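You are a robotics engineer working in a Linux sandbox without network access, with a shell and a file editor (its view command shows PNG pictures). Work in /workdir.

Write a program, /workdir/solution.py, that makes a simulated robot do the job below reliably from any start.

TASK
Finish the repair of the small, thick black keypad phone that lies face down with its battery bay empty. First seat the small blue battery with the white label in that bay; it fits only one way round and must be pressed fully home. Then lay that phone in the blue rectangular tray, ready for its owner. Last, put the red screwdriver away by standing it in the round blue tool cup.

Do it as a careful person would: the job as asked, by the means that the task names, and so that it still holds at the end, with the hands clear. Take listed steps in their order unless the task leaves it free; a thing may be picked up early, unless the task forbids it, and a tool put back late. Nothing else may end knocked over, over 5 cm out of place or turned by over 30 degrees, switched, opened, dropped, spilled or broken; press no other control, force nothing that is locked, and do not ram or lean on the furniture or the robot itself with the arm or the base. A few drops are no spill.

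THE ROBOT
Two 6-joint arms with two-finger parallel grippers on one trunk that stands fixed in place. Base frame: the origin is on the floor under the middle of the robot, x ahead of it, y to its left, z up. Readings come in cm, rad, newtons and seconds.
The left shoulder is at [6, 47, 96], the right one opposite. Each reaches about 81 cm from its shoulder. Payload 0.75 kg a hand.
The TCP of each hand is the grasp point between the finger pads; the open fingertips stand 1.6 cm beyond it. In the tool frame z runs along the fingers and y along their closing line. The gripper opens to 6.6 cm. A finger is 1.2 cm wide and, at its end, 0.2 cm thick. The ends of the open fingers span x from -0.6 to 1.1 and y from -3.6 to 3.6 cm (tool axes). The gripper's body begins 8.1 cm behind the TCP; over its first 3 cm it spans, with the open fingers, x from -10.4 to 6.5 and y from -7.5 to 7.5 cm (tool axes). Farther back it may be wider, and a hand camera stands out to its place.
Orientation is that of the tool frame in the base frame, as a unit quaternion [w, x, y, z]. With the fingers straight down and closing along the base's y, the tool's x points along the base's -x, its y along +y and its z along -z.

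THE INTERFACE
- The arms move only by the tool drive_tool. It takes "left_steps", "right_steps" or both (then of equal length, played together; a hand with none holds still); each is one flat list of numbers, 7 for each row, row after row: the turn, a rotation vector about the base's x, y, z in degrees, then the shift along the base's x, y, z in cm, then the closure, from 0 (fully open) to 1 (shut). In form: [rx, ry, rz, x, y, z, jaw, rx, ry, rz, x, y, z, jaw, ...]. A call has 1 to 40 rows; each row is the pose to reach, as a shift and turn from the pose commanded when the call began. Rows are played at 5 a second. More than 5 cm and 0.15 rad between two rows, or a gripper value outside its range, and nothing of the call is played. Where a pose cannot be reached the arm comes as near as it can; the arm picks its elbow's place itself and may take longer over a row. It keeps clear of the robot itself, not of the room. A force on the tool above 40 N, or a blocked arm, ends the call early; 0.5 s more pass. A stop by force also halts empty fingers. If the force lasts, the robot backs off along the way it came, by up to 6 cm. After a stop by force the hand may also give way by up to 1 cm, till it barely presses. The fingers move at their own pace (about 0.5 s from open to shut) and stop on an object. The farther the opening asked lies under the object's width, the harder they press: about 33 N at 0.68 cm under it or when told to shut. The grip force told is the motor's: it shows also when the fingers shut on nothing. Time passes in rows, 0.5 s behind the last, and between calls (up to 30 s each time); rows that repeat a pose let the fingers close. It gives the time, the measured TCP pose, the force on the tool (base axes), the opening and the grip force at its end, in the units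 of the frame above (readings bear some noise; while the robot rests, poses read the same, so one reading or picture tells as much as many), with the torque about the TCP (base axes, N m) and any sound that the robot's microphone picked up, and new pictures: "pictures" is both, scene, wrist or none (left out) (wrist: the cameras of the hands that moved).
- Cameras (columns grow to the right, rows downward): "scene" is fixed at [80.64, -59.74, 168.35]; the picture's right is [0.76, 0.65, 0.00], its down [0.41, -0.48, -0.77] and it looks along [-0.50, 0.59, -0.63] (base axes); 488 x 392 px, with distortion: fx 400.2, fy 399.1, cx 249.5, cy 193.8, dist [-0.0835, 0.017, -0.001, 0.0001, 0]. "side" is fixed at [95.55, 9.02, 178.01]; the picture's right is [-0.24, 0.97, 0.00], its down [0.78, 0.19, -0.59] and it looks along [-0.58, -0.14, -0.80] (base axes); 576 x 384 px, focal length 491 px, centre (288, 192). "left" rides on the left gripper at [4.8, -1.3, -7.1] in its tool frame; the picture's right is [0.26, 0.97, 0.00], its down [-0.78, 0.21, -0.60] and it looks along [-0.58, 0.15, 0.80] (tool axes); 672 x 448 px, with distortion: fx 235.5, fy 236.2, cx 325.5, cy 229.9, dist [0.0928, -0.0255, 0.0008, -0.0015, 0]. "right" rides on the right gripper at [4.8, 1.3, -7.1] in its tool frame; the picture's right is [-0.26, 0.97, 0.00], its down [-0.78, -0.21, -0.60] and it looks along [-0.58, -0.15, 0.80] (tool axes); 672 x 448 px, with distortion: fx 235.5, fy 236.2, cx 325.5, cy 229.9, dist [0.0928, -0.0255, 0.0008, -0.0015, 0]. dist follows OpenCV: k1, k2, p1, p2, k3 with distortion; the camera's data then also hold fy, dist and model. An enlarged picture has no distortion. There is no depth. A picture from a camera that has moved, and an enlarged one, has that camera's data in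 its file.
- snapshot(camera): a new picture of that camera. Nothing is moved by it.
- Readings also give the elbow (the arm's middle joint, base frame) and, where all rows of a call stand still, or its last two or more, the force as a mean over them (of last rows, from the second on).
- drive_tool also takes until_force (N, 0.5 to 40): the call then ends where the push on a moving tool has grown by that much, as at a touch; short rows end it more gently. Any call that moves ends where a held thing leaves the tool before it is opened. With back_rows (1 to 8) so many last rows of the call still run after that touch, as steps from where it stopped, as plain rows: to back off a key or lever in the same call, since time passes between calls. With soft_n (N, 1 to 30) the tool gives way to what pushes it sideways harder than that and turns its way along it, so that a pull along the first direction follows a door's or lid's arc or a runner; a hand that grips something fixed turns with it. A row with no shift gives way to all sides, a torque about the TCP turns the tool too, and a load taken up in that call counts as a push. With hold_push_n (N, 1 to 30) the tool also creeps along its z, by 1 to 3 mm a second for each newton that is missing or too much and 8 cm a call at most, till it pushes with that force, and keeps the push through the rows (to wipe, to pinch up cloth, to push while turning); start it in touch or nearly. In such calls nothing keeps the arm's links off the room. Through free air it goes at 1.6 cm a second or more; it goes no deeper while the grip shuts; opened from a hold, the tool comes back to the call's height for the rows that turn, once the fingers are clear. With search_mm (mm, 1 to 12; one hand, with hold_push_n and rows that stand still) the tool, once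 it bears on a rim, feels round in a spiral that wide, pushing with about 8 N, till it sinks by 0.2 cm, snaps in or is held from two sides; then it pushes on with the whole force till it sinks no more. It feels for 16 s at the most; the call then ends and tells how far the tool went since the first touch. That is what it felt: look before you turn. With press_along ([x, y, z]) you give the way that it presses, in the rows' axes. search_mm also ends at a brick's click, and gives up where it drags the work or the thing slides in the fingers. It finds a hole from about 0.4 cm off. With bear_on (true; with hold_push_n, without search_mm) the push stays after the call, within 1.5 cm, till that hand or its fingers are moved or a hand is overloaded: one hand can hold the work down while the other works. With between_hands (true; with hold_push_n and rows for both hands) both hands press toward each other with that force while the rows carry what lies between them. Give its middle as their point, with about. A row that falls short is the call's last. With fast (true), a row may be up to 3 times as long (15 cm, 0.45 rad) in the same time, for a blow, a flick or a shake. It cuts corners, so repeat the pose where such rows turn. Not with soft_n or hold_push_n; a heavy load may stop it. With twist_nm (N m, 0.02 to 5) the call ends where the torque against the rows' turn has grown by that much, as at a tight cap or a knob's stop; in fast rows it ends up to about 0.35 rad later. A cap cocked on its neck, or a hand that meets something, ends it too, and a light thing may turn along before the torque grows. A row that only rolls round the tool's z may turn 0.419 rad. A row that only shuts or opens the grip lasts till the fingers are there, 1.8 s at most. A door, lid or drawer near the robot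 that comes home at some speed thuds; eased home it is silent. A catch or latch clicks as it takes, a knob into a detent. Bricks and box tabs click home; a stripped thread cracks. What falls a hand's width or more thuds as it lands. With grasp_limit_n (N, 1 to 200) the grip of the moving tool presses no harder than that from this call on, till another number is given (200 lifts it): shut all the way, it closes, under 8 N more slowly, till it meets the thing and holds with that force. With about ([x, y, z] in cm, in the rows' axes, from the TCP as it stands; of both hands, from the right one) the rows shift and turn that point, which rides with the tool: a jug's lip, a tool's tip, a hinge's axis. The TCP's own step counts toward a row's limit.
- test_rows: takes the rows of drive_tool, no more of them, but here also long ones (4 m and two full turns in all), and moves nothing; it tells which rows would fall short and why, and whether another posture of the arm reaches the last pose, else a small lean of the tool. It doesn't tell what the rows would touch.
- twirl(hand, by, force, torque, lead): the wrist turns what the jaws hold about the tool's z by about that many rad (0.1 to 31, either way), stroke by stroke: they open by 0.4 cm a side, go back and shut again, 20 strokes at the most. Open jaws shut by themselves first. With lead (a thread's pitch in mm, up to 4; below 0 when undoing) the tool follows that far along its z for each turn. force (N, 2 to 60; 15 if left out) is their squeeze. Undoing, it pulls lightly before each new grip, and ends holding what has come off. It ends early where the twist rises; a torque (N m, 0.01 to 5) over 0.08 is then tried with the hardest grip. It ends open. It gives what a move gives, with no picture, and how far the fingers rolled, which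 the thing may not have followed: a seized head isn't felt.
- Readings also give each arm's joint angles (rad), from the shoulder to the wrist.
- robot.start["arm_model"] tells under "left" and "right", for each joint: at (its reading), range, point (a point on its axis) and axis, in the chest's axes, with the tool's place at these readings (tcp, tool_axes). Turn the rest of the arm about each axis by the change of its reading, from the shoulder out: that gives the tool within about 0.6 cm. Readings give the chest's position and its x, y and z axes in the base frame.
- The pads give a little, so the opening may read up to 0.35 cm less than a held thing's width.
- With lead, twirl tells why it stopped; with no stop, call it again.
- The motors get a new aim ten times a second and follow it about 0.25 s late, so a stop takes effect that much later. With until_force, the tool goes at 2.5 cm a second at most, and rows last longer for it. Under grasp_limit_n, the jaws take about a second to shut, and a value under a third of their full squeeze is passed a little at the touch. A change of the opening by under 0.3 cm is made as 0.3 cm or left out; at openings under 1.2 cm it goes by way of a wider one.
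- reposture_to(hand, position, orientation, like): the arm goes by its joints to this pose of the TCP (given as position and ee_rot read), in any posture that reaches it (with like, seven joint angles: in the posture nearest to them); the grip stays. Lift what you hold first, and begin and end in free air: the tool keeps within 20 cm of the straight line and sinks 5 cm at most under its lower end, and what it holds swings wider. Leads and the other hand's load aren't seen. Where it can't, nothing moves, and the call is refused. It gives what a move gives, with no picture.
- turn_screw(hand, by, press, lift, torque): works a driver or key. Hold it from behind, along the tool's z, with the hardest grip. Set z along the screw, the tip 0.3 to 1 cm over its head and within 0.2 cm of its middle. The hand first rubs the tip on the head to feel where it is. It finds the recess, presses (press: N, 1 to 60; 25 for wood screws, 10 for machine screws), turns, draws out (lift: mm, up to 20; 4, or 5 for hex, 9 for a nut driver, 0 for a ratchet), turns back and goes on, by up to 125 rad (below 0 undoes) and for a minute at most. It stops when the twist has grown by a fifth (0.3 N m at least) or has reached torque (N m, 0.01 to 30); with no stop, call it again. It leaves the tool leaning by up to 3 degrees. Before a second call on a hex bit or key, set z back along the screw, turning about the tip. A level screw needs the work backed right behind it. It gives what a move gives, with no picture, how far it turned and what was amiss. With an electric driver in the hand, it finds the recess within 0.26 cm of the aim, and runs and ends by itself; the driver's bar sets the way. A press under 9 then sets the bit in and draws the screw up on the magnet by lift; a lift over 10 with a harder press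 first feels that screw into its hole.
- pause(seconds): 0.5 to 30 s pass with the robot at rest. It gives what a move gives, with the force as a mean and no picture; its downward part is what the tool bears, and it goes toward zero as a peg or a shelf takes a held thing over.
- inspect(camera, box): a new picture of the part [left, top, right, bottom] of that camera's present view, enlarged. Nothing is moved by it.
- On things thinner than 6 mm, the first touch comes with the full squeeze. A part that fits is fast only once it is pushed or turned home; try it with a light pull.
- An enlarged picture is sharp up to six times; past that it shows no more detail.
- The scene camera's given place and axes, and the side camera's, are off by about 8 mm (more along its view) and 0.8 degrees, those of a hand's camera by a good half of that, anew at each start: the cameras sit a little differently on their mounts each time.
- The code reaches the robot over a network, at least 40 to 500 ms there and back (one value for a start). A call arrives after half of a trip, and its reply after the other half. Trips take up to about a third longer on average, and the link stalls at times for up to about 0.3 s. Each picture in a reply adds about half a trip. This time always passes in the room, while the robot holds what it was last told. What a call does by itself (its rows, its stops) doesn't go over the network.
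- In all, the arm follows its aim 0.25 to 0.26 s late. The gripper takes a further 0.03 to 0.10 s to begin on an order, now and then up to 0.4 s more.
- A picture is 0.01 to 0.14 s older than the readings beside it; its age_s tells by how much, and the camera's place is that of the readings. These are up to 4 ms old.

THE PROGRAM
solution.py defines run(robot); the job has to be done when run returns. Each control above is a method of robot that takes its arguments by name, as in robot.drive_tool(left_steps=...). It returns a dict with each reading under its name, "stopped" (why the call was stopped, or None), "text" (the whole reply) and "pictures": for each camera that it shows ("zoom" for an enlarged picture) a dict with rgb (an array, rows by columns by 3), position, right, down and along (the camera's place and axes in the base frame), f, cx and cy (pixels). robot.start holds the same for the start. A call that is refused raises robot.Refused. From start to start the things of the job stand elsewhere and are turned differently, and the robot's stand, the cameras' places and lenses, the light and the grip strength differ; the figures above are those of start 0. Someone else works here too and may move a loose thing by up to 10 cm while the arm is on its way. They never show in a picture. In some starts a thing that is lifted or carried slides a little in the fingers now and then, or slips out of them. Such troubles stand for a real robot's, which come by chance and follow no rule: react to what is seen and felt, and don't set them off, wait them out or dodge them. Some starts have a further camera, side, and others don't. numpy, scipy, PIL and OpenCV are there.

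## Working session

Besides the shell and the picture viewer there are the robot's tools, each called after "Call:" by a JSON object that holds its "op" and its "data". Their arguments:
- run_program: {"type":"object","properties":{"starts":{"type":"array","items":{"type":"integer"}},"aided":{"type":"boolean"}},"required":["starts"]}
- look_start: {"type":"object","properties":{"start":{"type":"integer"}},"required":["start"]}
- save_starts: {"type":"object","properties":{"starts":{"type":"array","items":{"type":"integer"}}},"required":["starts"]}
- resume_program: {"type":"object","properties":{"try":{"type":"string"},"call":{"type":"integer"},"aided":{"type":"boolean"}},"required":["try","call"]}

Start 0 reads:
clock: 0.0
left_position: [28.73, 20.83, 117.18]
left_ee_rot: [-0.004, 0.0, 1.0, 0.004]
left_wrist_force: [0.5, -0.1, 0.1]
left_torque: [-0.04, 0.01, -0.01]
left_opening: 6.6
left_grasp_force: 0.1
left_joint angles: [0.855, 0.038, 0.0, 1.141, 0.0, 1.972, 0.855]
left_elbow: [10.7, 41.62, 125.7]
right_position: [30.05, -47.0, 115.82]
right_ee_rot: [-0.003, 0.0, 1.0, 0.0]
right_wrist_force: [1.5, -0.1, 0.3]
right_torque: [-0.02, 0.01, 0.01]
right_opening: 6.6
right_grasp_force: 0.0
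right_joint angles: [0.0, -0.335, 0.0, 1.583, 0.0, 1.901, 0.0]
right_elbow: [1.7, -47.01, 126.3]
chest position: [-0.0, 0.0, 95.99]
chest axes: [[1.0, 0.0, 0.0], [0.0, 1.0, 0.0], [0.0, 0.0, 1.0]]
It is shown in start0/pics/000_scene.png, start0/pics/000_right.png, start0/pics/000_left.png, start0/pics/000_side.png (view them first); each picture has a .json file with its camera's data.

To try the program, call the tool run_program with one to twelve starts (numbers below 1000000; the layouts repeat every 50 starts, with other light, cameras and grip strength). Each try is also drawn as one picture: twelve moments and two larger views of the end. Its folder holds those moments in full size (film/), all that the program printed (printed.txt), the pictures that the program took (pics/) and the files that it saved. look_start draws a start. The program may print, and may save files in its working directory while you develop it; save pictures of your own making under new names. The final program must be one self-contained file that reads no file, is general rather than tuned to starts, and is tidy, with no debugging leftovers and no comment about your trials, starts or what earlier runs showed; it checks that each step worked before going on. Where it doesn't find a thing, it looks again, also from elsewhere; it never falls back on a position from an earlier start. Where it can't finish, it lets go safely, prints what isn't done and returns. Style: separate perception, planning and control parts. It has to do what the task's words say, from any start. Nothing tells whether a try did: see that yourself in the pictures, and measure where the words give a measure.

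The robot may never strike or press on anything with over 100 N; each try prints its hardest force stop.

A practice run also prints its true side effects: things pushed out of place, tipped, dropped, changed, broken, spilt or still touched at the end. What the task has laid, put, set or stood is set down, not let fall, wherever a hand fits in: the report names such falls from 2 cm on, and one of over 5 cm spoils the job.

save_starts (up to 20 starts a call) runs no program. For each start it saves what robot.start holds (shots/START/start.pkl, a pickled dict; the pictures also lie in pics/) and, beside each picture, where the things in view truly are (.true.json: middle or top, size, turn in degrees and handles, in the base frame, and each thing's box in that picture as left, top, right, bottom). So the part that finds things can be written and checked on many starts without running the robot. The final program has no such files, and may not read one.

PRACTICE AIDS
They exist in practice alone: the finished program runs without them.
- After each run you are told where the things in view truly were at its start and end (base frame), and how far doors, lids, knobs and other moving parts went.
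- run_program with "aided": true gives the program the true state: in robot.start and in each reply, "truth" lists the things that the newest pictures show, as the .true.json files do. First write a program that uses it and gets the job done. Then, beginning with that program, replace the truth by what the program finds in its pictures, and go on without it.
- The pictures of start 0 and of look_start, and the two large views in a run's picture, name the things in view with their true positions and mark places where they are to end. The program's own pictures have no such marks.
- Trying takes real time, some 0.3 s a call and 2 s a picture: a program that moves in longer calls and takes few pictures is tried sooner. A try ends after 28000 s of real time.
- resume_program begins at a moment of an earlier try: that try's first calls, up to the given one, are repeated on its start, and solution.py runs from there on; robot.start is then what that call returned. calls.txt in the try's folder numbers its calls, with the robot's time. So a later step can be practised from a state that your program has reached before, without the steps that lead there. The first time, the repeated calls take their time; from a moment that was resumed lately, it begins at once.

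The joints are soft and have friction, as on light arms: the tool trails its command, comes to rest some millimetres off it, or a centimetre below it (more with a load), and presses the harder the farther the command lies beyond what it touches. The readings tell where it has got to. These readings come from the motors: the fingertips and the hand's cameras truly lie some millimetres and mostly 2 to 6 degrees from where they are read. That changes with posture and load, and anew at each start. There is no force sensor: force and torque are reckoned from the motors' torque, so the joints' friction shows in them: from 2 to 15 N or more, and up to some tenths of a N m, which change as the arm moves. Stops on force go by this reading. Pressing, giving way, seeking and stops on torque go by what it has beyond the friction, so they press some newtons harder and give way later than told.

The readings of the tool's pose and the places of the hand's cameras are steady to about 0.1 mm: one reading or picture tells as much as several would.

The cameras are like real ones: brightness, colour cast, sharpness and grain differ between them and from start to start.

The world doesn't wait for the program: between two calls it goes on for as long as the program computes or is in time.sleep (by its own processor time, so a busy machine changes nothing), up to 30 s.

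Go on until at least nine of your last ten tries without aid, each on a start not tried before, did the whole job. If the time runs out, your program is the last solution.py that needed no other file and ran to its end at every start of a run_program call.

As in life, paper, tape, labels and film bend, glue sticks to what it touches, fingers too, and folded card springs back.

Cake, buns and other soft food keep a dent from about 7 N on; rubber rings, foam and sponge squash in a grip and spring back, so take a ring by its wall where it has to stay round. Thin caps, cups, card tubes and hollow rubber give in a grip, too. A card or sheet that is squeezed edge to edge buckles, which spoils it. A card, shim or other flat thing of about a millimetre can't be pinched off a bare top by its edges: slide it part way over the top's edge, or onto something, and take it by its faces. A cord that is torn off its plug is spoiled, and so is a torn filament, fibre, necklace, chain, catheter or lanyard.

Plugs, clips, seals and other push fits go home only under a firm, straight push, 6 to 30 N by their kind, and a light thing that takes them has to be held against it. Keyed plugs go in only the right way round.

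```bash
cd /workdir; ls -laR . | head -50; cat start0/pics/*.json; nproc; free -g; python3 -c "import numpy,scipy,cv2,PIL;print(numpy.__version__,scipy.__version__,cv2.__version__,PIL.__version__)"; python3 --version; pip list 2>/dev/null
```

```text
.:
total 16
drwxr-xr-x  4 agent agent 4096 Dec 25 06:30 .
drwxr-xr-x 22 root  root  4096 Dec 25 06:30 ..
drwxr-xr-x  2 agent agent 4096 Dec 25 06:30 pics
drwxr-xr-x  3 agent agent 4096 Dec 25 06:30 start0

./pics:
total 8
drwxr-xr-x 2 agent agent 4096 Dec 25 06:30 .
drwxr-xr-x 4 agent agent 4096 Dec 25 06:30 ..

./start0:
total 12
drwxr-xr-x 3 agent agent 4096 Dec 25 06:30 .
drwxr-xr-x 4 agent agent 4096 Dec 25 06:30 ..
drwxr-xr-x 2 agent agent 4096 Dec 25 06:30 pics

./start0/pics:
total 1396
drwxr-xr-x 2 agent agent   4096 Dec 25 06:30 .
drwxr-xr-x 3 agent agent   4096 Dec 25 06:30 ..
-rw-r--r-- 1 agent agent    274 Jan  1  1970 000_left.json
-rw-r--r-- 1 agent agent 392293 Jan  1  1970 000_left.png
-rw-r--r-- 1 agent agent    276 Jan  1  1970 000_right.json
-rw-r--r-- 1 agent agent 348244 Jan  1  1970 000_right.png
-rw-r--r-- 1 agent agent    273 Jan  1  1970 000_scene.json
-rw-r--r-- 1 agent agent 301642 Jan  1  1970 000_scene.png
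-rw-r--r-- 1 agent agent    195 Jan  1  1970 000_side.json
-rw-r--r-- 1 agent agent 355214 Jan  1  1970 000_side.png
{"position": [23.95, 19.62, 124.21], "right": [-0.2561, 0.9666, 0.0091], "down": [0.7793, 0.2009, 0.5936], "along": [0.572, 0.1591, -0.8047], "f": 235.5, "cx": 325.5, "cy": 229.9, "fy": 236.2, "dist": [0.0928, -0.0255, 0.0008, -0.0015, 0], "model": "radial", "age_s": 0.036}{"position": [25.3, -45.88, 122.92], "right": [0.2562, 0.9666, -0.0014], "down": [0.7791, -0.2055, 0.5923], "along": [0.5722, -0.1528, -0.8058], "f": 235.5, "cx": 325.5, "cy": 229.9, "fy": 236.2, "dist": [0.0928, -0.0255, 0.0008, -0.0015, 0], "model": "radial", "age_s": 0.04}{"position": [80.64, -59.74, 168.35], "right": [0.7612, 0.6485, 0.0], "down": [0.4101, -0.4814, -0.7746], "along": [-0.5023, 0.5897, -0.6324], "f": 400.2, "cx": 249.5, "cy": 193.8, "fy": 399.1, "dist": [-0.0835, 0.017, -0.001, 0.0001, 0], "model": "radial", "age_s": 0.054}{"position": [95.55, 9.02, 178.01], "right": [-0.2387, 0.9711, 0.0], "down": [0.7815, 0.1921, -0.5937], "along": [-0.5765, -0.1417, -0.8047], "f": 490.7, "cx": 288.0, "cy": 192.0, "age_s": 0.056}2
               total        used        free      shared  buff/cache   available
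Mem:               3           0           3           0           0           3
Swap:              0           0           0
2.3.5 1.16.1 4.12.0 12.3.0
Python 3.13.15
```

View /workdir/start0/pics/000_scene.png

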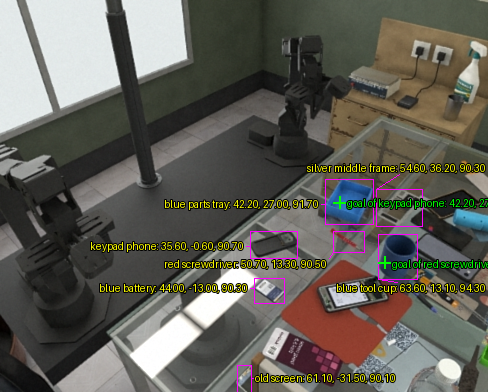

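View /workdir/start0/pics/000_right.png

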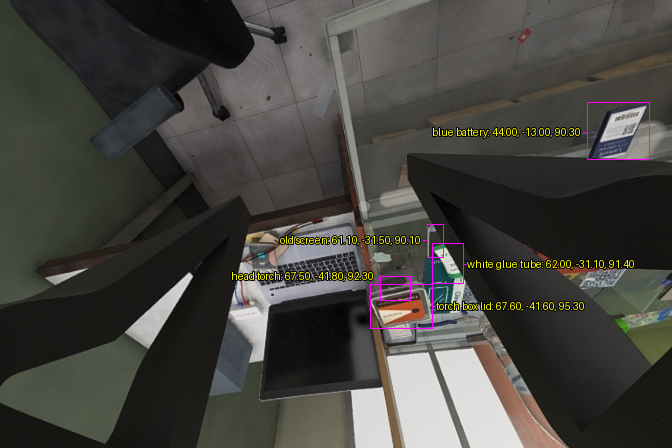

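View /workdir/start0/pics/000_left.png

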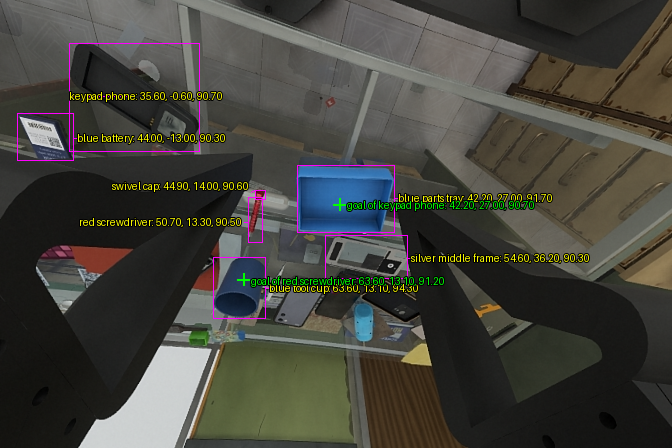

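View /workdir/start0/pics/000_side.png

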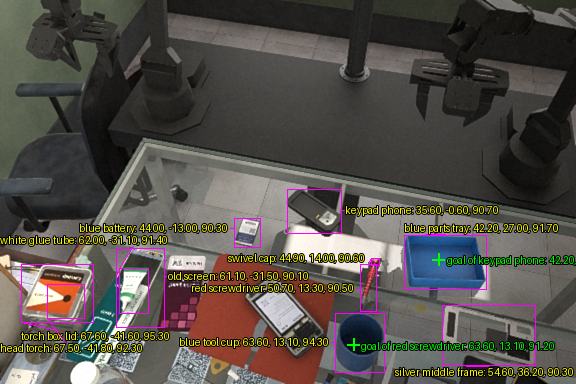

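Call:
{"op": "save_starts", "data": {"starts": [0,1,2,3,4,5,6,7,8,9,10,11,12,13,14,15,16,17,18,19]}}

```text
shots/0: start.pkl, pics/000_scene.true.json, pics/000_right.true.json, pics/000_left.true.json, pics/000_side.true.json
shots/1: start.pkl, pics/000_scene.true.json, pics/000_right.true.json, pics/000_left.true.json, pics/000_side.true.json
shots/2: start.pkl, pics/000_scene.true.json, pics/000_right.true.json, pics/000_left.true.json, pics/000_side.true.json
shots/3: start.pkl, pics/000_scene.true.json, pics/000_right.true.json, pics/000_left.true.json, pics/000_side.true.json
shots/4: start.pkl, pics/000_scene.true.json, pics/000_right.true.json, pics/000_left.true.json, pics/000_side.true.json
shots/5: start.pkl, pics/000_scene.true.json, pics/000_right.true.json, pics/000_left.true.json, pics/000_side.true.json
shots/6: start.pkl, pics/000_scene.true.json, pics/000_right.true.json, pics/000_left.true.json, pics/000_side.true.json
shots/7: start.pkl, pics/000_scene.true.json, pics/000_right.true.json, pics/000_left.true.json, pics/000_side.true.json
shots/8: start.pkl, pics/000_scene.true.json, pics/000_right.true.json, pics/000_left.true.json, pics/000_side.true.json
shots/9: start.pkl, pics/000_scene.true.json, pics/000_right.true.json, pics/000_left.true.json, pics/000_side.true.json
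shots/10: start.pkl, pics/000_scene.true.json, pics/000_right.true.json, pics/000_left.true.json, pics/000_side.true.json
shots/11: start.pkl, pics/000_scene.true.json, pics/000_right.true.json, pics/000_left.true.json, pics/000_side.true.json
shots/12: start.pkl, pics/000_scene.true.json, pics/000_right.true.json, pics/000_left.true.json, pics/000_side.true.json
shots/13: start.pkl, pics/000_scene.true.json, pics/000_right.true.json, pics/000_left.true.json, pics/000_side.true.json
shots/14: start.pkl, pics/000_scene.true.json, pics/000_right.true.json, pics/000_left.true.json, pics/000_side.true.json
shots/15: start.pkl, pics/000_scene.true.json, pics/000_right.true.json, pics/000_left.true.json, pics/000_side.true.json
shots/16: start.pkl, pics/000_scene.true.json, pics/000_right.true.json, pics/000_left.true.json, pics/000_side.true.json
shots/17: start.pkl, pics/000_scene.true.json, pics/000_right.true.json, pics/000_left.true.json, pics/000_side.true.json
shots/18: start.pkl, pics/000_scene.true.json, pics/000_right.true.json, pics/000_left.true.json, pics/000_side.true.json
shots/19: start.pkl, pics/000_scene.true.json, pics/000_right.true.json, pics/000_left.true.json, pics/000_side.true.json
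```

```bash
cd /workdir; ls -R shots | head -40; cat shots/0/pics/*.true.json
```

```text
shots:
0
1
10
11
12
13
14
15
16
17
18
19
2
3
4
5
6
7
8
9

shots/0:
pics
start.pkl

shots/0/pics:
000_left.json
000_left.png
000_left.true.json
000_right.json
000_right.png
000_right.true.json
000_scene.json
000_scene.png
000_scene.true.json
000_side.json
000_side.png
000_side.true.json

{"time_s": 0.0, "things": [{"name": "keypad phone", "centre": [35.6, -0.6, 90.7], "size": [5.2, 12.2, 1.4], "yaw": -27.0, "tilt": 0, "foot_top_z": [90.0, 91.4], "box": [69, 43, 199, 151]}, {"name": "blue parts tray", "centre": [42.2, 27.0, 91.7], "size": [10.0, 14.0, 3.5], "yaw": -168.0, "tilt": 0, "foot_top_z": [90.0, 93.5], "box": [297, 165, 394, 232]}, {"name": "red screwdriver", "centre": [50.7, 13.3, 90.5], "size": [1.0, 10.3, 0.9], "yaw": -97.0, "tilt": 1, "foot_top_z": [89.9, 91.0], "box": [248, 197, 262, 242]}, {"name": "blue tool cup", "centre": [63.6, 13.1, 94.3], "size": [7.6, 7.4, 8.5], "yaw": 93.0, "tilt": 0, "foot_top_z": [90.0, 98.5], "box": [213, 257, 265, 318]}, {"name": "swivel cap", "centre": [44.9, 14.0, 90.6], "moves": "turns", "axis": [0.99, -0.11, -0.02], "pivot": [45.0, 14.0, 90.6], "now": -0.0, "shut_open": [0.0, 360.0], "box": [255, 190, 265, 199]}, {"name": "silver middle frame", "centre": [54.6, 36.2, 90.3], "size": [7.7, 16.1, 0.6], "yaw": -2.0, "tilt": 0, "foot_top_z": [90.0, 90.5], "box": [325, 235, 407, 278]}, {"name": "torch box lid", "centre": [67.6, -41.6, 95.3], "handles": [[67.0, -36.5, 94.8]], "moves": "turns", "axis": [0.99, 0.11, 0.0], "pivot": [68.1, -46.6, 94.6], "now": -0.0, "shut_open": [0.0, 105.0]}, {"name": "old screen", "centre": [61.1, -31.5, 90.1], "size": [7.2, 15.8, 0.2], "yaw": -91.0, "tilt": 0, "foot_top_z": [90.0, 90.2]}, {"name": "white glue tube",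 "centre": [62.0, -31.1, 91.4], "size": [4.7, 2.0, 9.3], "yaw": -78.0, "tilt": 87, "foot_top_z": [90.2, 92.7]}, {"name": "head torch", "centre": [67.5, -41.8, 92.3], "size": [5.0, 6.3, 3.8], "yaw": -84.0, "tilt": 1, "foot_top_z": [90.3, 94.2]}, {"name": "blue battery", "centre": [44.0, -13.0, 90.3], "size": [3.9, 6.4, 0.5], "yaw": -90.0, "tilt": 0, "foot_top_z": [90.0, 90.5], "box": [17, 113, 73, 160]}]}{"time_s": 0.0, "things": [{"name": "keypad phone", "centre": [35.6, -0.6, 90.7], "size": [5.2, 12.2, 1.4], "yaw": -27.0, "tilt": 0, "foot_top_z": [90.0, 91.4]}, {"name": "blue parts tray", "centre": [42.2, 27.0, 91.7], "size": [10.0, 14.0, 3.5], "yaw": -168.0, "tilt": 0, "foot_top_z": [90.0, 93.5]}, {"name": "red screwdriver", "centre": [50.7, 13.3, 90.5], "size": [1.0, 10.3, 0.9], "yaw": -97.0, "tilt": 1, "foot_top_z": [89.9, 91.0]}, {"name": "blue tool cup", "centre": [63.6, 13.1, 94.3], "size": [7.6, 7.4, 8.5], "yaw": 93.0, "tilt": 0, "foot_top_z": [90.0, 98.5]}, {"name": "swivel cap", "centre": [44.9, 14.0, 90.6], "moves": "turns", "axis": [0.99, -0.11, -0.02], "pivot": [45.0, 14.0, 90.6], "now": -0.0, "shut_open": [0.0, 360.0]}, {"name": "silver middle frame", "centre": [54.6, 36.2, 90.3], "size": [7.7, 16.1, 0.6], "yaw": -2.0, "tilt": 0, "foot_top_z": [90.0, 90.5]}, {"name": "torch box lid", "centre": [67.6, -41.6, 95.3], "handles": [[67.0, -36.5, 94.8]], "moves": "turns", "axis": [0.99, 0.11, 0.0], "pivot": [68.1, -46.6, 94.6], "now": -0.0, "shut_open": [0.0, 105.0], "box": [370, 284, 432, 328]}, {"name": "old screen", "centre": [61.1, -31.5, 90.1], "size": [7.2, 15.8, 0.2], "yaw": -91.0, "tilt": 0, "foot_top_z": [90.0, 90.2], "box": [427, 224, 443, 257]}, {"name": "white glue tube", "centre": [62.0, -31.1, 91.4], "size": [4.7, 2.0, 9.3], "yaw": -78.0, "tilt": 87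, "foot_top_z": [90.2, 92.7], "box": [432, 243, 463, 283]}, {"name": "head torch", "centre": [67.5, -41.8, 92.3], "size": [5.0, 6.3, 3.8], "yaw": -84.0, "tilt": 1, "foot_top_z": [90.3, 94.2], "box": [380, 276, 410, 300]}, {"name": "blue battery", "centre": [44.0, -13.0, 90.3], "size": [3.9, 6.4, 0.5], "yaw": -90.0, "tilt": 0, "foot_top_z": [90.0, 90.5], "box": [587, 102, 649, 159]}]}{"time_s": 0.0, "things": [{"name": "keypad phone", "centre": [35.6, -0.6, 90.7], "size": [5.2, 12.2, 1.4], "yaw": -27.0, "tilt": 0, "foot_top_z": [90.0, 91.4], "box": [250, 231, 297, 258]}, {"name": "blue parts tray", "centre": [42.2, 27.0, 91.7], "size": [10.0, 14.0, 3.5], "yaw": -168.0, "tilt": 0, "foot_top_z": [90.0, 93.5], "box": [325, 179, 373, 224]}, {"name": "red screwdriver", "centre": [50.7, 13.3, 90.5], "size": [1.0, 10.3, 0.9], "yaw": -97.0, "tilt": 1, "foot_top_z": [89.9, 91.0], "box": [333, 231, 364, 252]}, {"name": "blue tool cup", "centre": [63.6, 13.1, 94.3], "size": [7.6, 7.4, 8.5], "yaw": 93.0, "tilt": 0, "foot_top_z": [90.0, 98.5], "box": [378, 234, 417, 279]}, {"name": "swivel cap", "centre": [44.9, 14.0, 90.6], "moves": "turns", "axis": [0.99, -0.11, -0.02], "pivot": [45.0, 14.0, 90.6], "now": -0.0, "shut_open": [0.0, 360.0]}, {"name": "silver middle frame", "centre": [54.6, 36.2, 90.3], "size": [7.7, 16.1, 0.6], "yaw": -2.0, "tilt": 0, "foot_top_z": [90.0, 90.5], "box": [376, 189, 422, 226]}, {"name": "torch box lid", "centre": [67.6, -41.6, 95.3], "handles": [[67.0, -36.5, 94.8]], "moves": "turns", "axis": [0.99, 0.11, 0.0], "pivot": [68.1, -46.6, 94.6], "now": -0.0, "shut_open": [0.0, 105.0]}, {"name": "old screen", "centre": [61.1, -31.5, 90.1], "size": [7.2, 15.8, 0.2], "yaw": -91.0, "tilt": 0, "foot_top_z": [90.0, 90.2], "box": [237, 365, 251, 397]}, {"name": "white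 glue tube", "centre": [62.0, -31.1, 91.4], "size": [4.7, 2.0, 9.3], "yaw": -78.0, "tilt": 87, "foot_top_z": [90.2, 92.7]}, {"name": "head torch", "centre": [67.5, -41.8, 92.3], "size": [5.0, 6.3, 3.8], "yaw": -84.0, "tilt": 1, "foot_top_z": [90.3, 94.2]}, {"name": "blue battery", "centre": [44.0, -13.0, 90.3], "size": [3.9, 6.4, 0.5], "yaw": -90.0, "tilt": 0, "foot_top_z": [90.0, 90.5], "box": [254, 278, 284, 303]}]}{"time_s": 0.0, "things": [{"name": "keypad phone", "centre": [35.6, -0.6, 90.7], "size": [5.2, 12.2, 1.4], "yaw": -27.0, "tilt": 0, "foot_top_z": [90.0, 91.4], "box": [287, 189, 341, 233]}, {"name": "blue parts tray", "centre": [42.2, 27.0, 91.7], "size": [10.0, 14.0, 3.5], "yaw": -168.0, "tilt": 0, "foot_top_z": [90.0, 93.5], "box": [404, 235, 486, 289]}, {"name": "red screwdriver", "centre": [50.7, 13.3, 90.5], "size": [1.0, 10.3, 0.9], "yaw": -97.0, "tilt": 1, "foot_top_z": [89.9, 91.0], "box": [360, 264, 376, 311]}, {"name": "blue tool cup", "centre": [63.6, 13.1, 94.3], "size": [7.6, 7.4, 8.5], "yaw": 93.0, "tilt": 0, "foot_top_z": [90.0, 98.5], "box": [335, 313, 384, 372]}, {"name": "swivel cap", "centre": [44.9, 14.0, 90.6], "moves": "turns", "axis": [0.99, -0.11, -0.02], "pivot": [45.0, 14.0, 90.6], "now": -0.0, "shut_open": [0.0, 360.0], "box": [371, 258, 379, 265]}, {"name": "silver middle frame", "centre": [54.6, 36.2, 90.3], "size": [7.7, 16.1, 0.6], "yaw": -2.0, "tilt": 0, "foot_top_z": [90.0, 90.5], "box": [442, 305, 535, 365]}, {"name": "torch box lid", "centre": [67.6, -41.6, 95.3], "handles": [[67.0, -36.5, 94.8]], "moves": "turns", "axis": [0.99, 0.11, 0.0], "pivot": [68.1, -46.6, 94.6], "now": -0.0, "shut_open": [0.0, 105.0], "box": [21, 264, 93, 322]}, {"name": "old screen", "centre": [61.1, -31.5, 90.1], "size": [7.2, 15.8, 0.2], "yaw":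 -91.0, "tilt": 0, "foot_top_z": [90.0, 90.2], "box": [116, 248, 164, 327]}, {"name": "white glue tube", "centre": [62.0, -31.1, 91.4], "size": [4.7, 2.0, 9.3], "yaw": -78.0, "tilt": 87, "foot_top_z": [90.2, 92.7], "box": [119, 268, 148, 313]}, {"name": "head torch", "centre": [67.5, -41.8, 92.3], "size": [5.0, 6.3, 3.8], "yaw": -84.0, "tilt": 1, "foot_top_z": [90.3, 94.2], "box": [47, 284, 84, 318]}, {"name": "blue battery", "centre": [44.0, -13.0, 90.3], "size": [3.9, 6.4, 0.5], "yaw": -90.0, "tilt": 0, "foot_top_z": [90.0, 90.5], "box": [234, 218, 260, 247]}]}
```

Call:
{"op": "save_starts", "data": {"starts": [20,21,22,23,24,25,26,27,28,29,30,31,32,33,34,35,36,37,38,39]}}

```text
shots/20: start.pkl, pics/000_scene.true.json, pics/000_right.true.json, pics/000_left.true.json, pics/000_side.true.json
shots/21: start.pkl, pics/000_scene.true.json, pics/000_right.true.json, pics/000_left.true.json, pics/000_side.true.json
shots/22: start.pkl, pics/000_scene.true.json, pics/000_right.true.json, pics/000_left.true.json, pics/000_side.true.json
shots/23: start.pkl, pics/000_scene.true.json, pics/000_right.true.json, pics/000_left.true.json, pics/000_side.true.json
shots/24: start.pkl, pics/000_scene.true.json, pics/000_right.true.json, pics/000_left.true.json, pics/000_side.true.json
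shots/25: start.pkl, pics/000_scene.true.json, pics/000_right.true.json, pics/000_left.true.json, pics/000_side.true.json
shots/26: start.pkl, pics/000_scene.true.json, pics/000_right.true.json, pics/000_left.true.json, pics/000_side.true.json
shots/27: start.pkl, pics/000_scene.true.json, pics/000_right.true.json, pics/000_left.true.json, pics/000_side.true.json
shots/28: start.pkl, pics/000_scene.true.json, pics/000_right.true.json, pics/000_left.true.json, pics/000_side.true.json
shots/29: start.pkl, pics/000_scene.true.json, pics/000_right.true.json, pics/000_left.true.json, pics/000_side.true.json
shots/30: start.pkl, pics/000_scene.true.json, pics/000_right.true.json, pics/000_left.true.json, pics/000_side.true.json
shots/31: start.pkl, pics/000_scene.true.json, pics/000_right.true.json, pics/000_left.true.json, pics/000_side.true.json
shots/32: start.pkl, pics/000_scene.true.json, pics/000_right.true.json, pics/000_left.true.json, pics/000_side.true.json
shots/33: start.pkl, pics/000_scene.true.json, pics/000_right.true.json, pics/000_left.true.json, pics/000_side.true.json
shots/34: start.pkl, pics/000_scene.true.json, pics/000_right.true.json, pics/000_left.true.json, pics/000_side.true.json
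shots/35: start.pkl, pics/000_scene.true.json, pics/000_right.true.json, pics/000_left.true.json, pics/000_side.true.json
shots/36: start.pkl, pics/000_scene.true.json, pics/000_right.true.json, pics/000_left.true.json, pics/000_side.true.json
shots/37: start.pkl, pics/000_scene.true.json, pics/000_right.true.json, pics/000_left.true.json, pics/000_side.true.json
shots/38: start.pkl, pics/000_scene.true.json, pics/000_right.true.json, pics/000_left.true.json, pics/000_side.true.json
shots/39: start.pkl, pics/000_scene.true.json, pics/000_right.true.json, pics/000_left.true.json, pics/000_side.true.json
```

```bash
cd /workdir; mkdir -p dev; cat > dev/common.py <<'E'
import pickle, json, glob, os, numpy as np
def load(s):
    return pickle.load(open(f'/workdir/shots/{s}/start.pkl','rb'))
def truth(s):
    t={}
    for f in glob.glob(f'/workdir/shots/{s}/pics/*.true.json'):
        for th in json.load(open(f))['things']:
            t[th['name']]=th
    return t
def starts():
    return sorted(int(x) for x in os.listdir('/workdir/shots'))
E
cd dev; python3 -c "
from common import *
d=load(0)
for k,v in d.items():
    if k=='pictures':
        for c,p in v.items(): print(c,{a:(b if a!='rgb' else b.shape) for a,b in p.items()})
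    else: print(k,v)
for s in starts():
    t=truth(s); d=load(s)
    print(s, list(d['pictures']), d['left_position'], d['right_position'], d.get('chest position'))
    for n in ['keypad phone','blue battery','blue parts tray','red screwdriver','blue tool cup']:
        if n in t: print('    ',n,t[n]['centre'],t[n]['size'],t[n]['yaw'],t[n]['tilt'],t[n]['foot_top_z'])
    print('     others',[n for n in t if n not in ['keypad phone','blue battery','blue parts tray','red screwdriver','blue tool cup']])
" | head -150
```

```text
stopped None
text clock: 0.0
left_position: [28.73, 20.83, 117.18]
left_ee_rot: [-0.004, 0.0, 1.0, 0.004]
left_wrist_force: [0.5, -0.1, 0.1]
left_torque: [-0.04, 0.01, -0.01]
left_opening: 6.6
left_grasp_force: 0.1
left_joint angles: [0.855, 0.038, 0.0, 1.141, 0.0, 1.972, 0.855]
left_elbow: [10.7, 41.62, 125.7]
right_position: [30.05, -47.0, 115.82]
right_ee_rot: [-0.003, 0.0, 1.0, 0.0]
right_wrist_force: [1.5, -0.1, 0.3]
right_torque: [-0.02, 0.01, 0.01]
right_opening: 6.6
right_grasp_force: 0.0
right_joint angles: [0.0, -0.335, 0.0, 1.583, 0.0, 1.901, 0.0]
right_elbow: [1.7, -47.01, 126.3]
chest position: [-0.0, 0.0, 95.99]
chest axes: [[1.0, 0.0, 0.0], [0.0, 1.0, 0.0], [0.0, 0.0, 1.0]]
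clock 0.0
left_position [28.73, 20.83, 117.18]
left_ee_rot [-0.004, 0.0, 1.0, 0.004]
left_wrist_force [0.5, -0.1, 0.1]
left_torque [-0.04, 0.01, -0.01]
left_opening 6.6
left_grasp_force 0.1
left_joint angles [0.855, 0.038, 0.0, 1.141, 0.0, 1.972, 0.855]
left_elbow [10.7, 41.62, 125.7]
right_position [30.05, -47.0, 115.82]
right_ee_rot [-0.003, 0.0, 1.0, 0.0]
right_wrist_force [1.5, -0.1, 0.3]
right_torque [-0.02, 0.01, 0.01]
right_opening 6.6
right_grasp_force 0.0
right_joint angles [0.0, -0.335, 0.0, 1.583, 0.0, 1.901, 0.0]
right_elbow [1.7, -47.01, 126.3]
chest position [-0.0, 0.0, 95.99]
chest axes [[1.0, 0.0, 0.0], [0.0, 1.0, 0.0], [0.0, 0.0, 1.0]]
scene {'position': array([ 80.64, -59.74, 168.35]), 'right': array([0.7612, 0.6485, 0.    ]), 'down': array([ 0.4101, -0.4814, -0.7746]), 'along': array([-0.5023,  0.5897, -0.6324]), 'f': 400.2, 'cx': 249.5, 'cy': 193.8, 'fy': 399.1, 'dist': array([-0.0835,  0.017 , -0.001 ,  0.0001,  0.    ]), 'model': 'radial', 'age_s': 0.054, 'rgb': (392, 488, 3)}
right {'position': array([ 25.3 , -45.88, 122.92]), 'right': array([ 0.2562,  0.9666, -0.0014]), 'down': array([ 0.7791, -0.2055,  0.5923]), 'along': array([ 0.5722, -0.1528, -0.8058]), 'f': 235.5, 'cx': 325.5, 'cy': 229.9, 'fy': 236.2, 'dist': array([ 0.0928, -0.0255,  0.0008, -0.0015,  0.    ]), 'model': 'radial', 'age_s': 0.04, 'rgb': (448, 672, 3)}
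left {'position': array([ 23.95,  19.62, 124.21]), 'right': array([-0.2561,  0.9666,  0.0091]), 'down': array([0.7793, 0.2009, 0.5936]), 'along': array([ 0.572 ,  0.1591, -0.8047]), 'f': 235.5, 'cx': 325.5, 'cy': 229.9, 'fy': 236.2, 'dist': array([ 0.0928, -0.0255,  0.0008, -0.0015,  0.    ]), 'model': 'radial', 'age_s': 0.036, 'rgb': (448, 672, 3)}
side {'position': array([ 95.55,   9.02, 178.01]), 'right': array([-0.2387,  0.9711,  0.    ]), 'down': array([ 0.7815,  0.1921, -0.5937]), 'along': array([-0.5765, -0.1417, -0.8047]), 'f': 490.7, 'cx': 288.0, 'cy': 192.0, 'age_s': 0.056, 'rgb': (384, 576, 3)}
arm_model {'left': {'at': [0.85608, 0.03927, 0.0, 1.1411, 0.0007, 1.97222, 0.85504], 'range': [[-3.05433, 3.05433], [-1.81514, 1.22173], [0.0, 0.0], [0.03491, 3.10669], [-3.05433, 3.05433], [-1.8326, 2.19911], [-3.05433, 3.05433]], 'point': [[6.0, 47.0, -4.8], [6.0, 47.0, 0.0], [6.0, 47.0, 0.0], [10.67, 41.62, 29.74], [22.79, 27.65, 37.36], [28.85, 20.67, 41.16], [28.77, 20.75, 30.69]], 'axis': [[0.0, 0.0, -1.0], [0.7552, 0.6555, 0.0], [0.0, 0.0, 0.0], [0.7552, 0.6555, 0.0], [-0.6061, 0.6984, -0.3806], [0.7554, 0.6553, -0.0006], [0.0077, -0.0079, 0.9999]], 'slides': [False, False, False, False, False, False, False], 'tcp': [28.71, 20.82, 21.19], 'tool_axes': [[-1.0, 0.0005, 0.0069], [0.0005, 1.0, 0.0079], [-0.0069, 0.0079, -0.9999]]}, 'right': {'at': [-0.00035, -0.33563, 0.0, 1.58371, 0.00035, 1.90101, -0.00035], 'range': [[-3.05433, 3.05433], [-1.81514, 1.22173], [0.0, 0.0], [0.03491, 3.10669], [-3.05433, 3.05433], [-1.8326, 2.19911], [-3.05433, 3.05433]], 'point': [[6.0, -47.0, -4.81], [6.0, -47.0, 0.0], [6.0, -47.0, 0.0], [1.74, -47.0, 30.29], [20.71, -47.0, 36.63], [30.19, -47.01, 39.8], [30.11, -47.0, 29.33]], 'axis': [[0.0, 0.0, 1.0], [0.0003, 1.0, 0.0], [0.0, 0.0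, 0.0], [0.0003, 1.0, 0.0], [0.9484, -0.0003, 0.3172], [0.0002, 1.0, 0.0003], [-0.0075, 0.0003, -1.0]], 'slides': [False, False, False, False, False, False, False], 'tcp': [30.05, -47.0, 19.83], 'tool_axes': [[-1.0, 0.0006, 0.0067], [0.0006, 1.0, 0.0003], [-0.0067, 0.0003, -1.0]]}}
0 ['scene', 'right', 'left', 'side'] [28.73, 20.83, 117.18] [30.05, -47.0, 115.82] [-0.0, 0.0, 95.99]
     keypad phone [35.6, -0.6, 90.7] [5.2, 12.2, 1.4] -27.0 0 [90.0, 91.4]
     blue battery [44.0, -13.0, 90.3] [3.9, 6.4, 0.5] -90.0 0 [90.0, 90.5]
     blue parts tray [42.2, 27.0, 91.7] [10.0, 14.0, 3.5] -168.0 0 [90.0, 93.5]
     red screwdriver [50.7, 13.3, 90.5] [1.0, 10.3, 0.9] -97.0 1 [89.9, 91.0]
     blue tool cup [63.6, 13.1, 94.3] [7.6, 7.4, 8.5] 93.0 0 [90.0, 98.5]
     others ['swivel cap', 'silver middle frame', 'torch box lid', 'old screen', 'white glue tube', 'head torch']
1 ['scene', 'right', 'left', 'side'] [30.02, 46.98, 116.87] [28.72, -20.79, 117.21] [0.0, -0.01, 96.0]
     keypad phone [42.2, -19.6, 90.7] [5.2, 12.2, 1.4] 91.0 0 [90.0, 91.4]
     blue battery [49.0, -33.0, 90.3] [3.9, 6.4, 0.5] -90.0 0 [90.0, 90.5]
     blue parts tray [42.1, 5.9, 91.7] [10.0, 14.0, 3.5] -30.0 0 [90.0, 93.5]
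     red screwdriver [43.9, -9.8, 90.5] [1.0, 10.3, 0.9] 73.0 1 [89.9, 91.0]
     blue tool cup [66.1, -7.5, 94.3] [7.6, 7.4, 8.5] -90.0 0 [90.0, 98.5]
     others ['swivel cap', 'phone battery']
2 ['scene', 'right', 'left', 'side'] [26.41, 12.1, 117.2] [27.55, -9.16, 117.03] [0.0, -0.02, 96.0]
     keypad phone [36.6, -8.8, 90.7] [5.2, 12.2, 1.4] -88.0 0 [90.0, 91.4]
     blue battery [44.0, -23.0, 90.3] [3.9, 6.4, 0.5] -90.0 0 [90.0, 90.5]
     blue parts tray [33.0, 19.2, 91.7] [10.0, 14.0, 3.5] -167.0 0 [90.0, 93.5]
     red screwdriver [40.7, 4.7, 90.5] [1.0, 10.3, 0.9] 36.0 1 [89.9, 91.0]
     blue tool cup [54.2, 10.3, 94.3] [7.6, 7.4, 8.5] 50.0 0 [90.0, 98.5]
     others ['swivel cap', 'phone battery', 'silver middle frame', 'opened phone', 'red work mat']
3 ['scene', 'right', 'left', 'side'] [28.39, 21.2, 117.24] [30.02, -47.05, 115.85] [0.0, -0.01, 95.99]
     keypad phone [35.3, -1.0, 90.7] [5.2, 12.2, 1.4] 8.0 0 [90.0, 91.4]
     blue battery [44.0, -13.0, 90.3] [3.9, 6.4, 0.5] -90.0 0 [90.0, 90.5]
     blue parts tray [34.9, 29.6, 91.7] [10.0, 14.0, 3.5] -36.0 0 [90.0, 93.5]
     red screwdriver [32.3, 8.8, 90.5] [1.0, 10.3, 0.9] -93.0 1 [89.9, 91.0]
     blue tool cup [54.1, 18.9, 94.3] [7.6, 7.4, 8.5] -80.0 0 [90.0, 98.5]
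     others ['swivel cap', 'silver middle frame', 'torch box lid', 'old screen', 'white glue tube', 'head torch']
4 ['scene', 'right', 'left', 'side'] [25.79, 13.41, 117.19] [27.23, -10.19, 117.11] [0.0, -0.02, 96.0]
     keypad phone [30.7, -8.0, 90.7] [5.2, 12.2, 1.4] -39.0 0 [90.0, 91.4]
     blue battery [44.0, -18.0, 90.3] [3.9, 6.4, 0.5] -90.0 0 [90.0, 90.5]
     blue parts tray [32.2, 16.8, 91.7] [10.0, 14.0, 3.5] 83.0 0 [90.0, 93.5]
     red screwdriver [49.1, 7.2, 90.5] [1.0, 10.3, 0.9] 122.0 1 [89.9, 91.0]
     blue tool cup [61.1, 7.5, 94.3] [7.6, 7.4, 8.5] -90.0 0 [90.0, 98.5]
     others ['swivel cap', 'phone battery', 'opened phone', 'red work mat', 'silver middle frame', 'plum 6.5 inch screen guard']
5 ['scene', 'right', 'left', 'side'] [29.86, 19.26, 117.26] [30.04, -46.99, 115.81] [0.02, -0.01, 96.01]
     keypad phone [32.6, -3.9, 90.7] [5.2, 12.2, 1.4] -38.0 0 [90.0, 91.4]
     blue battery [44.0, -18.0, 90.3] [3.9, 6.4, 0.5] -90.0 0 [90.0, 90.5]
     blue parts tray [36.9, 24.8, 91.7] [10.0, 14.0, 3.5] -129.0 0 [90.0, 93.5]
     red screwdriver [47.0, 7.0, 90.5] [1.0, 10.3, 0.9] -168.0 1 [89.9, 91.0]
     blue tool cup [64.3, 8.4, 94.3] [7.6, 7.4, 8.5] -86.0 0 [90.0, 98.5]
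     others ['swivel cap', 'silver middle frame', 'old screen', 'white glue tube', 'torch box lid', 'head torch', 'plum 6.5 inch screen guard', 'clear torch box']
6 ['scene', 'right', 'left', 'side'] [30.03, 18.9, 117.24] [30.06, -47.01, 115.86] [0.0, 0.01, 96.01]
     keypad phone [48.4, 3.0, 90.7] [5.2, 12.2, 1.4] 2.0 0 [90.0, 91.4]
     blue parts tray [37.8, 19.6, 91.7] [10.0, 14.0, 3.5] 157.0 0 [90.0, 93.5]
     red screwdriver [37.3, 7.8, 90.5] [1.0, 10.3, 0.9] 110.0 1 [89.9, 91.0]
     blue tool cup [66.1, 12.5, 94.3] [7.6, 7.4, 8.5] -90.0 0 [90.0, 98.5]
     others ['swivel cap', 'silver middle frame']
7 ['scene', 'right', 'left', 'side'] [25.09, 14.54, 117.19] [30.07, -46.96, 115.79] [-0.01, 0.01, 96.0]
     keypad phone [37.0, -6.8, 90.7] [5.2, 12.2, 1.4] -124.0 0 [90.0, 91.4]
     blue battery [44.0, -18.0, 90.3] [3.9, 6.4, 0.5] -90.0 0 [90.0, 90.5]
     blue parts tray [31.9, 16.0, 91.7] [10.0, 14.0, 3.5] 64.0 0 [90.0, 93.5]
     red screwdriver [45.8, 7.6, 90.5] [1.0, 10.3, 0.9] -164.0 1 [89.9, 91.0]
     blue tool cup [53.8, 12.2, 94.3] [7.6, 7.4, 8.5] 17.0 0 [90.0, 98.5]
     others ['swivel cap', 'old screen', 'white glue tube', 'torch box lid', 'head torch', 'silver middle frame', 'plum 6.5 inch screen guard', 'clear torch box']
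8 ['scene', 'right', 'left', 'side'] [26.72, 11.52, 117.16] [26.81, -11.12, 117.21] [0.01, -0.0, 96.01]
     keypad phone [34.3, -3.2, 90.7] [5.2, 12.2, 1.4] -123.0 0 [90.0, 91.4]
     blue battery [44.0, -18.0, 90.3] [3.9, 6.4, 0.5] -90.0 0 [90.0, 90.5]
     blue parts tray [36.2, 23.6, 91.7] [10.0, 14.0, 3.5] -30.0 0 [90.0, 93.5]
     red screwdriver [50.3, 7.6, 90.5] [1.0, 10.3, 0.9] -101.0 1 [89.9, 91.0]
     blue tool cup [61.1, 7.5, 94.3] [7.6, 7.4, 8.5] -90.0 0 [90.0, 98.5]
     others ['swivel cap', 'phone battery', 'opened phone', 'red work mat', 'silver middle frame', 'plum 6.5 inch screen guard']
9 ['scene', 'right', 'left', 'side'] [30.55, 17.95, 117.24] [30.09, -47.0, 115.76] [0.0, 0.0, 96.01]
     keypad phone [41.2, -3.2, 90.7] [5.2, 12.2, 1.4] -15.0 0 [90.0, 91.4]
     blue battery [49.0, -18.0, 90.3] [3.9, 6.4, 0.5] -90.0 0 [90.0, 90.5]
     blue parts tray [39.4, 24.7, 91.7] [10.0, 14.0, 3.5] -164.0 0 [90.0, 93.5]
     red screwdriver [49.3, 9.8, 90.5] [1.0, 10.3, 0.9] 3.0 1 [89.9, 91.0]
     blue tool cup [58.0, 14.6, 94.3] [7.6, 7.4, 8.5] 45.0 0 [90.0, 98.5]
     others ['swivel cap', 'silver middle frame']
10 ['scene', 'right', 'left', 'side'] [27.58, 9.29, 117.11] [26.05, -12.81, 117.19] [-0.01, -0.01, 95.99]
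     keypad phone [38.2, -12.7, 90.7] [5.2, 12.2, 1.4] -131.0 0 [90.0, 91.4]
     blue battery [49.0, -18.0, 90.3] [3.9, 6.4, 0.5] -90.0 0 [90.0, 90.5]
     blue parts tray [34.8, 22.5, 91.7] [10.0, 14.0, 3.5] -30.0 0 [90.0, 93.5]
     red screwdriver [42.0, 0.3, 90.5] [1.0, 10.3, 0.9] 164.0 1 [89.9, 91.0]
     blue tool cup [58.2, 8.5, 94.3] [7.6, 7.4, 8.5] -96.0 0 [90.0, 98.5]
     others ['swivel cap']
11 ['scene', 'right', 'left', 'side'] [26.09, 12.76, 117.23] [26.65, -11.54, 117.16] [0.0, 0.0, 95.98]
     keypad phone [32.0, -6.4, 90.7] [5.2, 12.2, 1.4] -127.0 0 [90.0, 91.4]
     blue battery [44.0, -18.0, 90.3] [3.9, 6.4, 0.5] -90.0 0 [90.0, 90.5]
     blue parts tray [39.6, 23.4, 91.7] [10.0, 14.0, 3.5] -20.0 0 [90.0, 93.5]
     red screwdriver [38.2, 4.3, 90.5] [1.0, 10.3, 0.9] 105.0 1 [89.9, 91.0]
     blue tool cup [53.6, 12.3, 94.3] [7.6, 7.4, 8.5] -38.0 0 [90.0, 98.5]
     others ['swivel cap', 'phone battery', 'opened phone', 'red work mat', 'silver middle frame']
12 ['scene', 'right', 'left', 'side'] [26.6, 11.65, 117.18] [25.87, -13.17, 117.16] [0.01, 0.0, 96.01]
     keypad phone [39.2, -17.9, 90.7] [5.2, 12.2, 1.4] -9.0 0 [90.0, 91.4]
     blue battery [49.0, -23.0, 90.3] [3.9, 6.4, 0.5] -90.0 0 [90.0, 90.5]
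     blue parts tray [44.4, 23.2, 91.7] [10.0, 14.0, 3.5] 74.0 0 [90.0, 93.5]
     red screwdriver [46.0, -0.7, 90.5] [1.0, 10.3, 0.9] 98.0 1 [89.9, 91.0]
     blue tool cup [58.3, 5.2, 94.3] [7.6, 7.4, 8.5] 142.0 0 [90.0, 98.5]
     others ['swivel cap']
13 ['scene', 'right', 'left', 'side'] [29.82, 19.25, 117.14] [27.36, -9.65, 117.16] [0.0, 0.0, 96.02]
     keypad phone [45.4, -4.4, 90.7] [5.2, 12.2, 1.4] 101.0 0 [90.0, 91.4]
     blue battery [49.0, -18.0, 90.3] [3.9, 6.4, 0.5] -90.0 0 [90.0, 90.5]
     blue parts tray [43.5, 28.8, 91.7] [10.0, 14.0, 3.5] 5.0 0 [90.0, 93.5]
     red screwdriver [45.6, 18.6, 90.5] [1.0, 10.3, 0.9] 88.0 1 [89.9, 91.0]
     blue tool cup [64.3, 8.3, 94.3] [7.6, 7.4, 8.5] -91.0 0 [90.0, 98.5]
     others ['swivel cap', 'silver middle frame']
14 ['scene', 'right', 'left', 'side'] [25.96, 12.96, 117.19] [26.17, -12.57, 117.21] [-0.01, 0.0, 96.0]
     keypad phone [40.8, -5.5, 90.7] [5.2, 12.2, 1.4] 101.0 0 [90.0, 91.4]
     blue battery [44.0, -18.0, 90.3] [3.9, 6.4, 0.5] -90.0 0 [90.0, 90.5]
     blue parts tray [32.9, 17.1, 91.7] [10.0, 14.0, 3.5] 52.0 0 [90.0, 93.5]
     red screwdriver [44.2, 3.3, 90.5] [1.0, 10.3, 0.9] -93.0 1 [89.9, 91.0]
     blue tool cup [61.1, 7.5, 94.3] [7.6, 7.4, 8.5] -90.0 0 [90.0, 98.5]
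     others ['swivel cap', 'phone battery', 'opened phone', 'silver middle frame', 'red work mat']
15 ['scene', 'right', 'left', 'side'] [26.7, 11.39, 117.15] [30.04, -47.05, 115.78] [-0.01, -0.0, 96.01]
     keypad phone [30.8, -2.7, 90.7] [5.2, 12.2, 1.4] -160.0 0 [90.0, 91.4]Traceback (most recent call last):
  File "<string>", line 12, in <module>
    if n in t: print('    ',n,t[n]['centre'],t[n]['size'],t[n]['yaw'],t[n]['tilt'],t[n]['foot_top_z'])
               ~~~~~^^^^^^^^^^^^^^^^^^^^^^^^^^^^^^^^^^^^^^^^^^^^^^^^^^^^^^^^^^^^^^^^^^^^^^^^^^^^^^^^^^
BrokenPipeError: [Errno 32] Broken pipe
```

Call:
{"op": "save_starts", "data": {"starts": [40,41,42,43,44,45,46,47,48,49]}}

```text
shots/40: start.pkl, pics/000_scene.true.json, pics/000_right.true.json, pics/000_left.true.json, pics/000_side.true.json
shots/41: start.pkl, pics/000_scene.true.json, pics/000_right.true.json, pics/000_left.true.json, pics/000_side.true.json
shots/42: start.pkl, pics/000_scene.true.json, pics/000_right.true.json, pics/000_left.true.json, pics/000_side.true.json
shots/43: start.pkl, pics/000_scene.true.json, pics/000_right.true.json, pics/000_left.true.json, pics/000_side.true.json
shots/44: start.pkl, pics/000_scene.true.json, pics/000_right.true.json, pics/000_left.true.json, pics/000_side.true.json
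shots/45: start.pkl, pics/000_scene.true.json, pics/000_right.true.json, pics/000_left.true.json, pics/000_side.true.json
shots/46: start.pkl, pics/000_scene.true.json, pics/000_right.true.json, pics/000_left.true.json, pics/000_side.true.json
shots/47: start.pkl, pics/000_scene.true.json, pics/000_right.true.json, pics/000_left.true.json, pics/000_side.true.json
shots/48: start.pkl, pics/000_scene.true.json, pics/000_right.true.json, pics/000_left.true.json, pics/000_side.true.json
shots/49: start.pkl, pics/000_scene.true.json, pics/000_right.true.json, pics/000_left.true.json, pics/000_side.true.json
```

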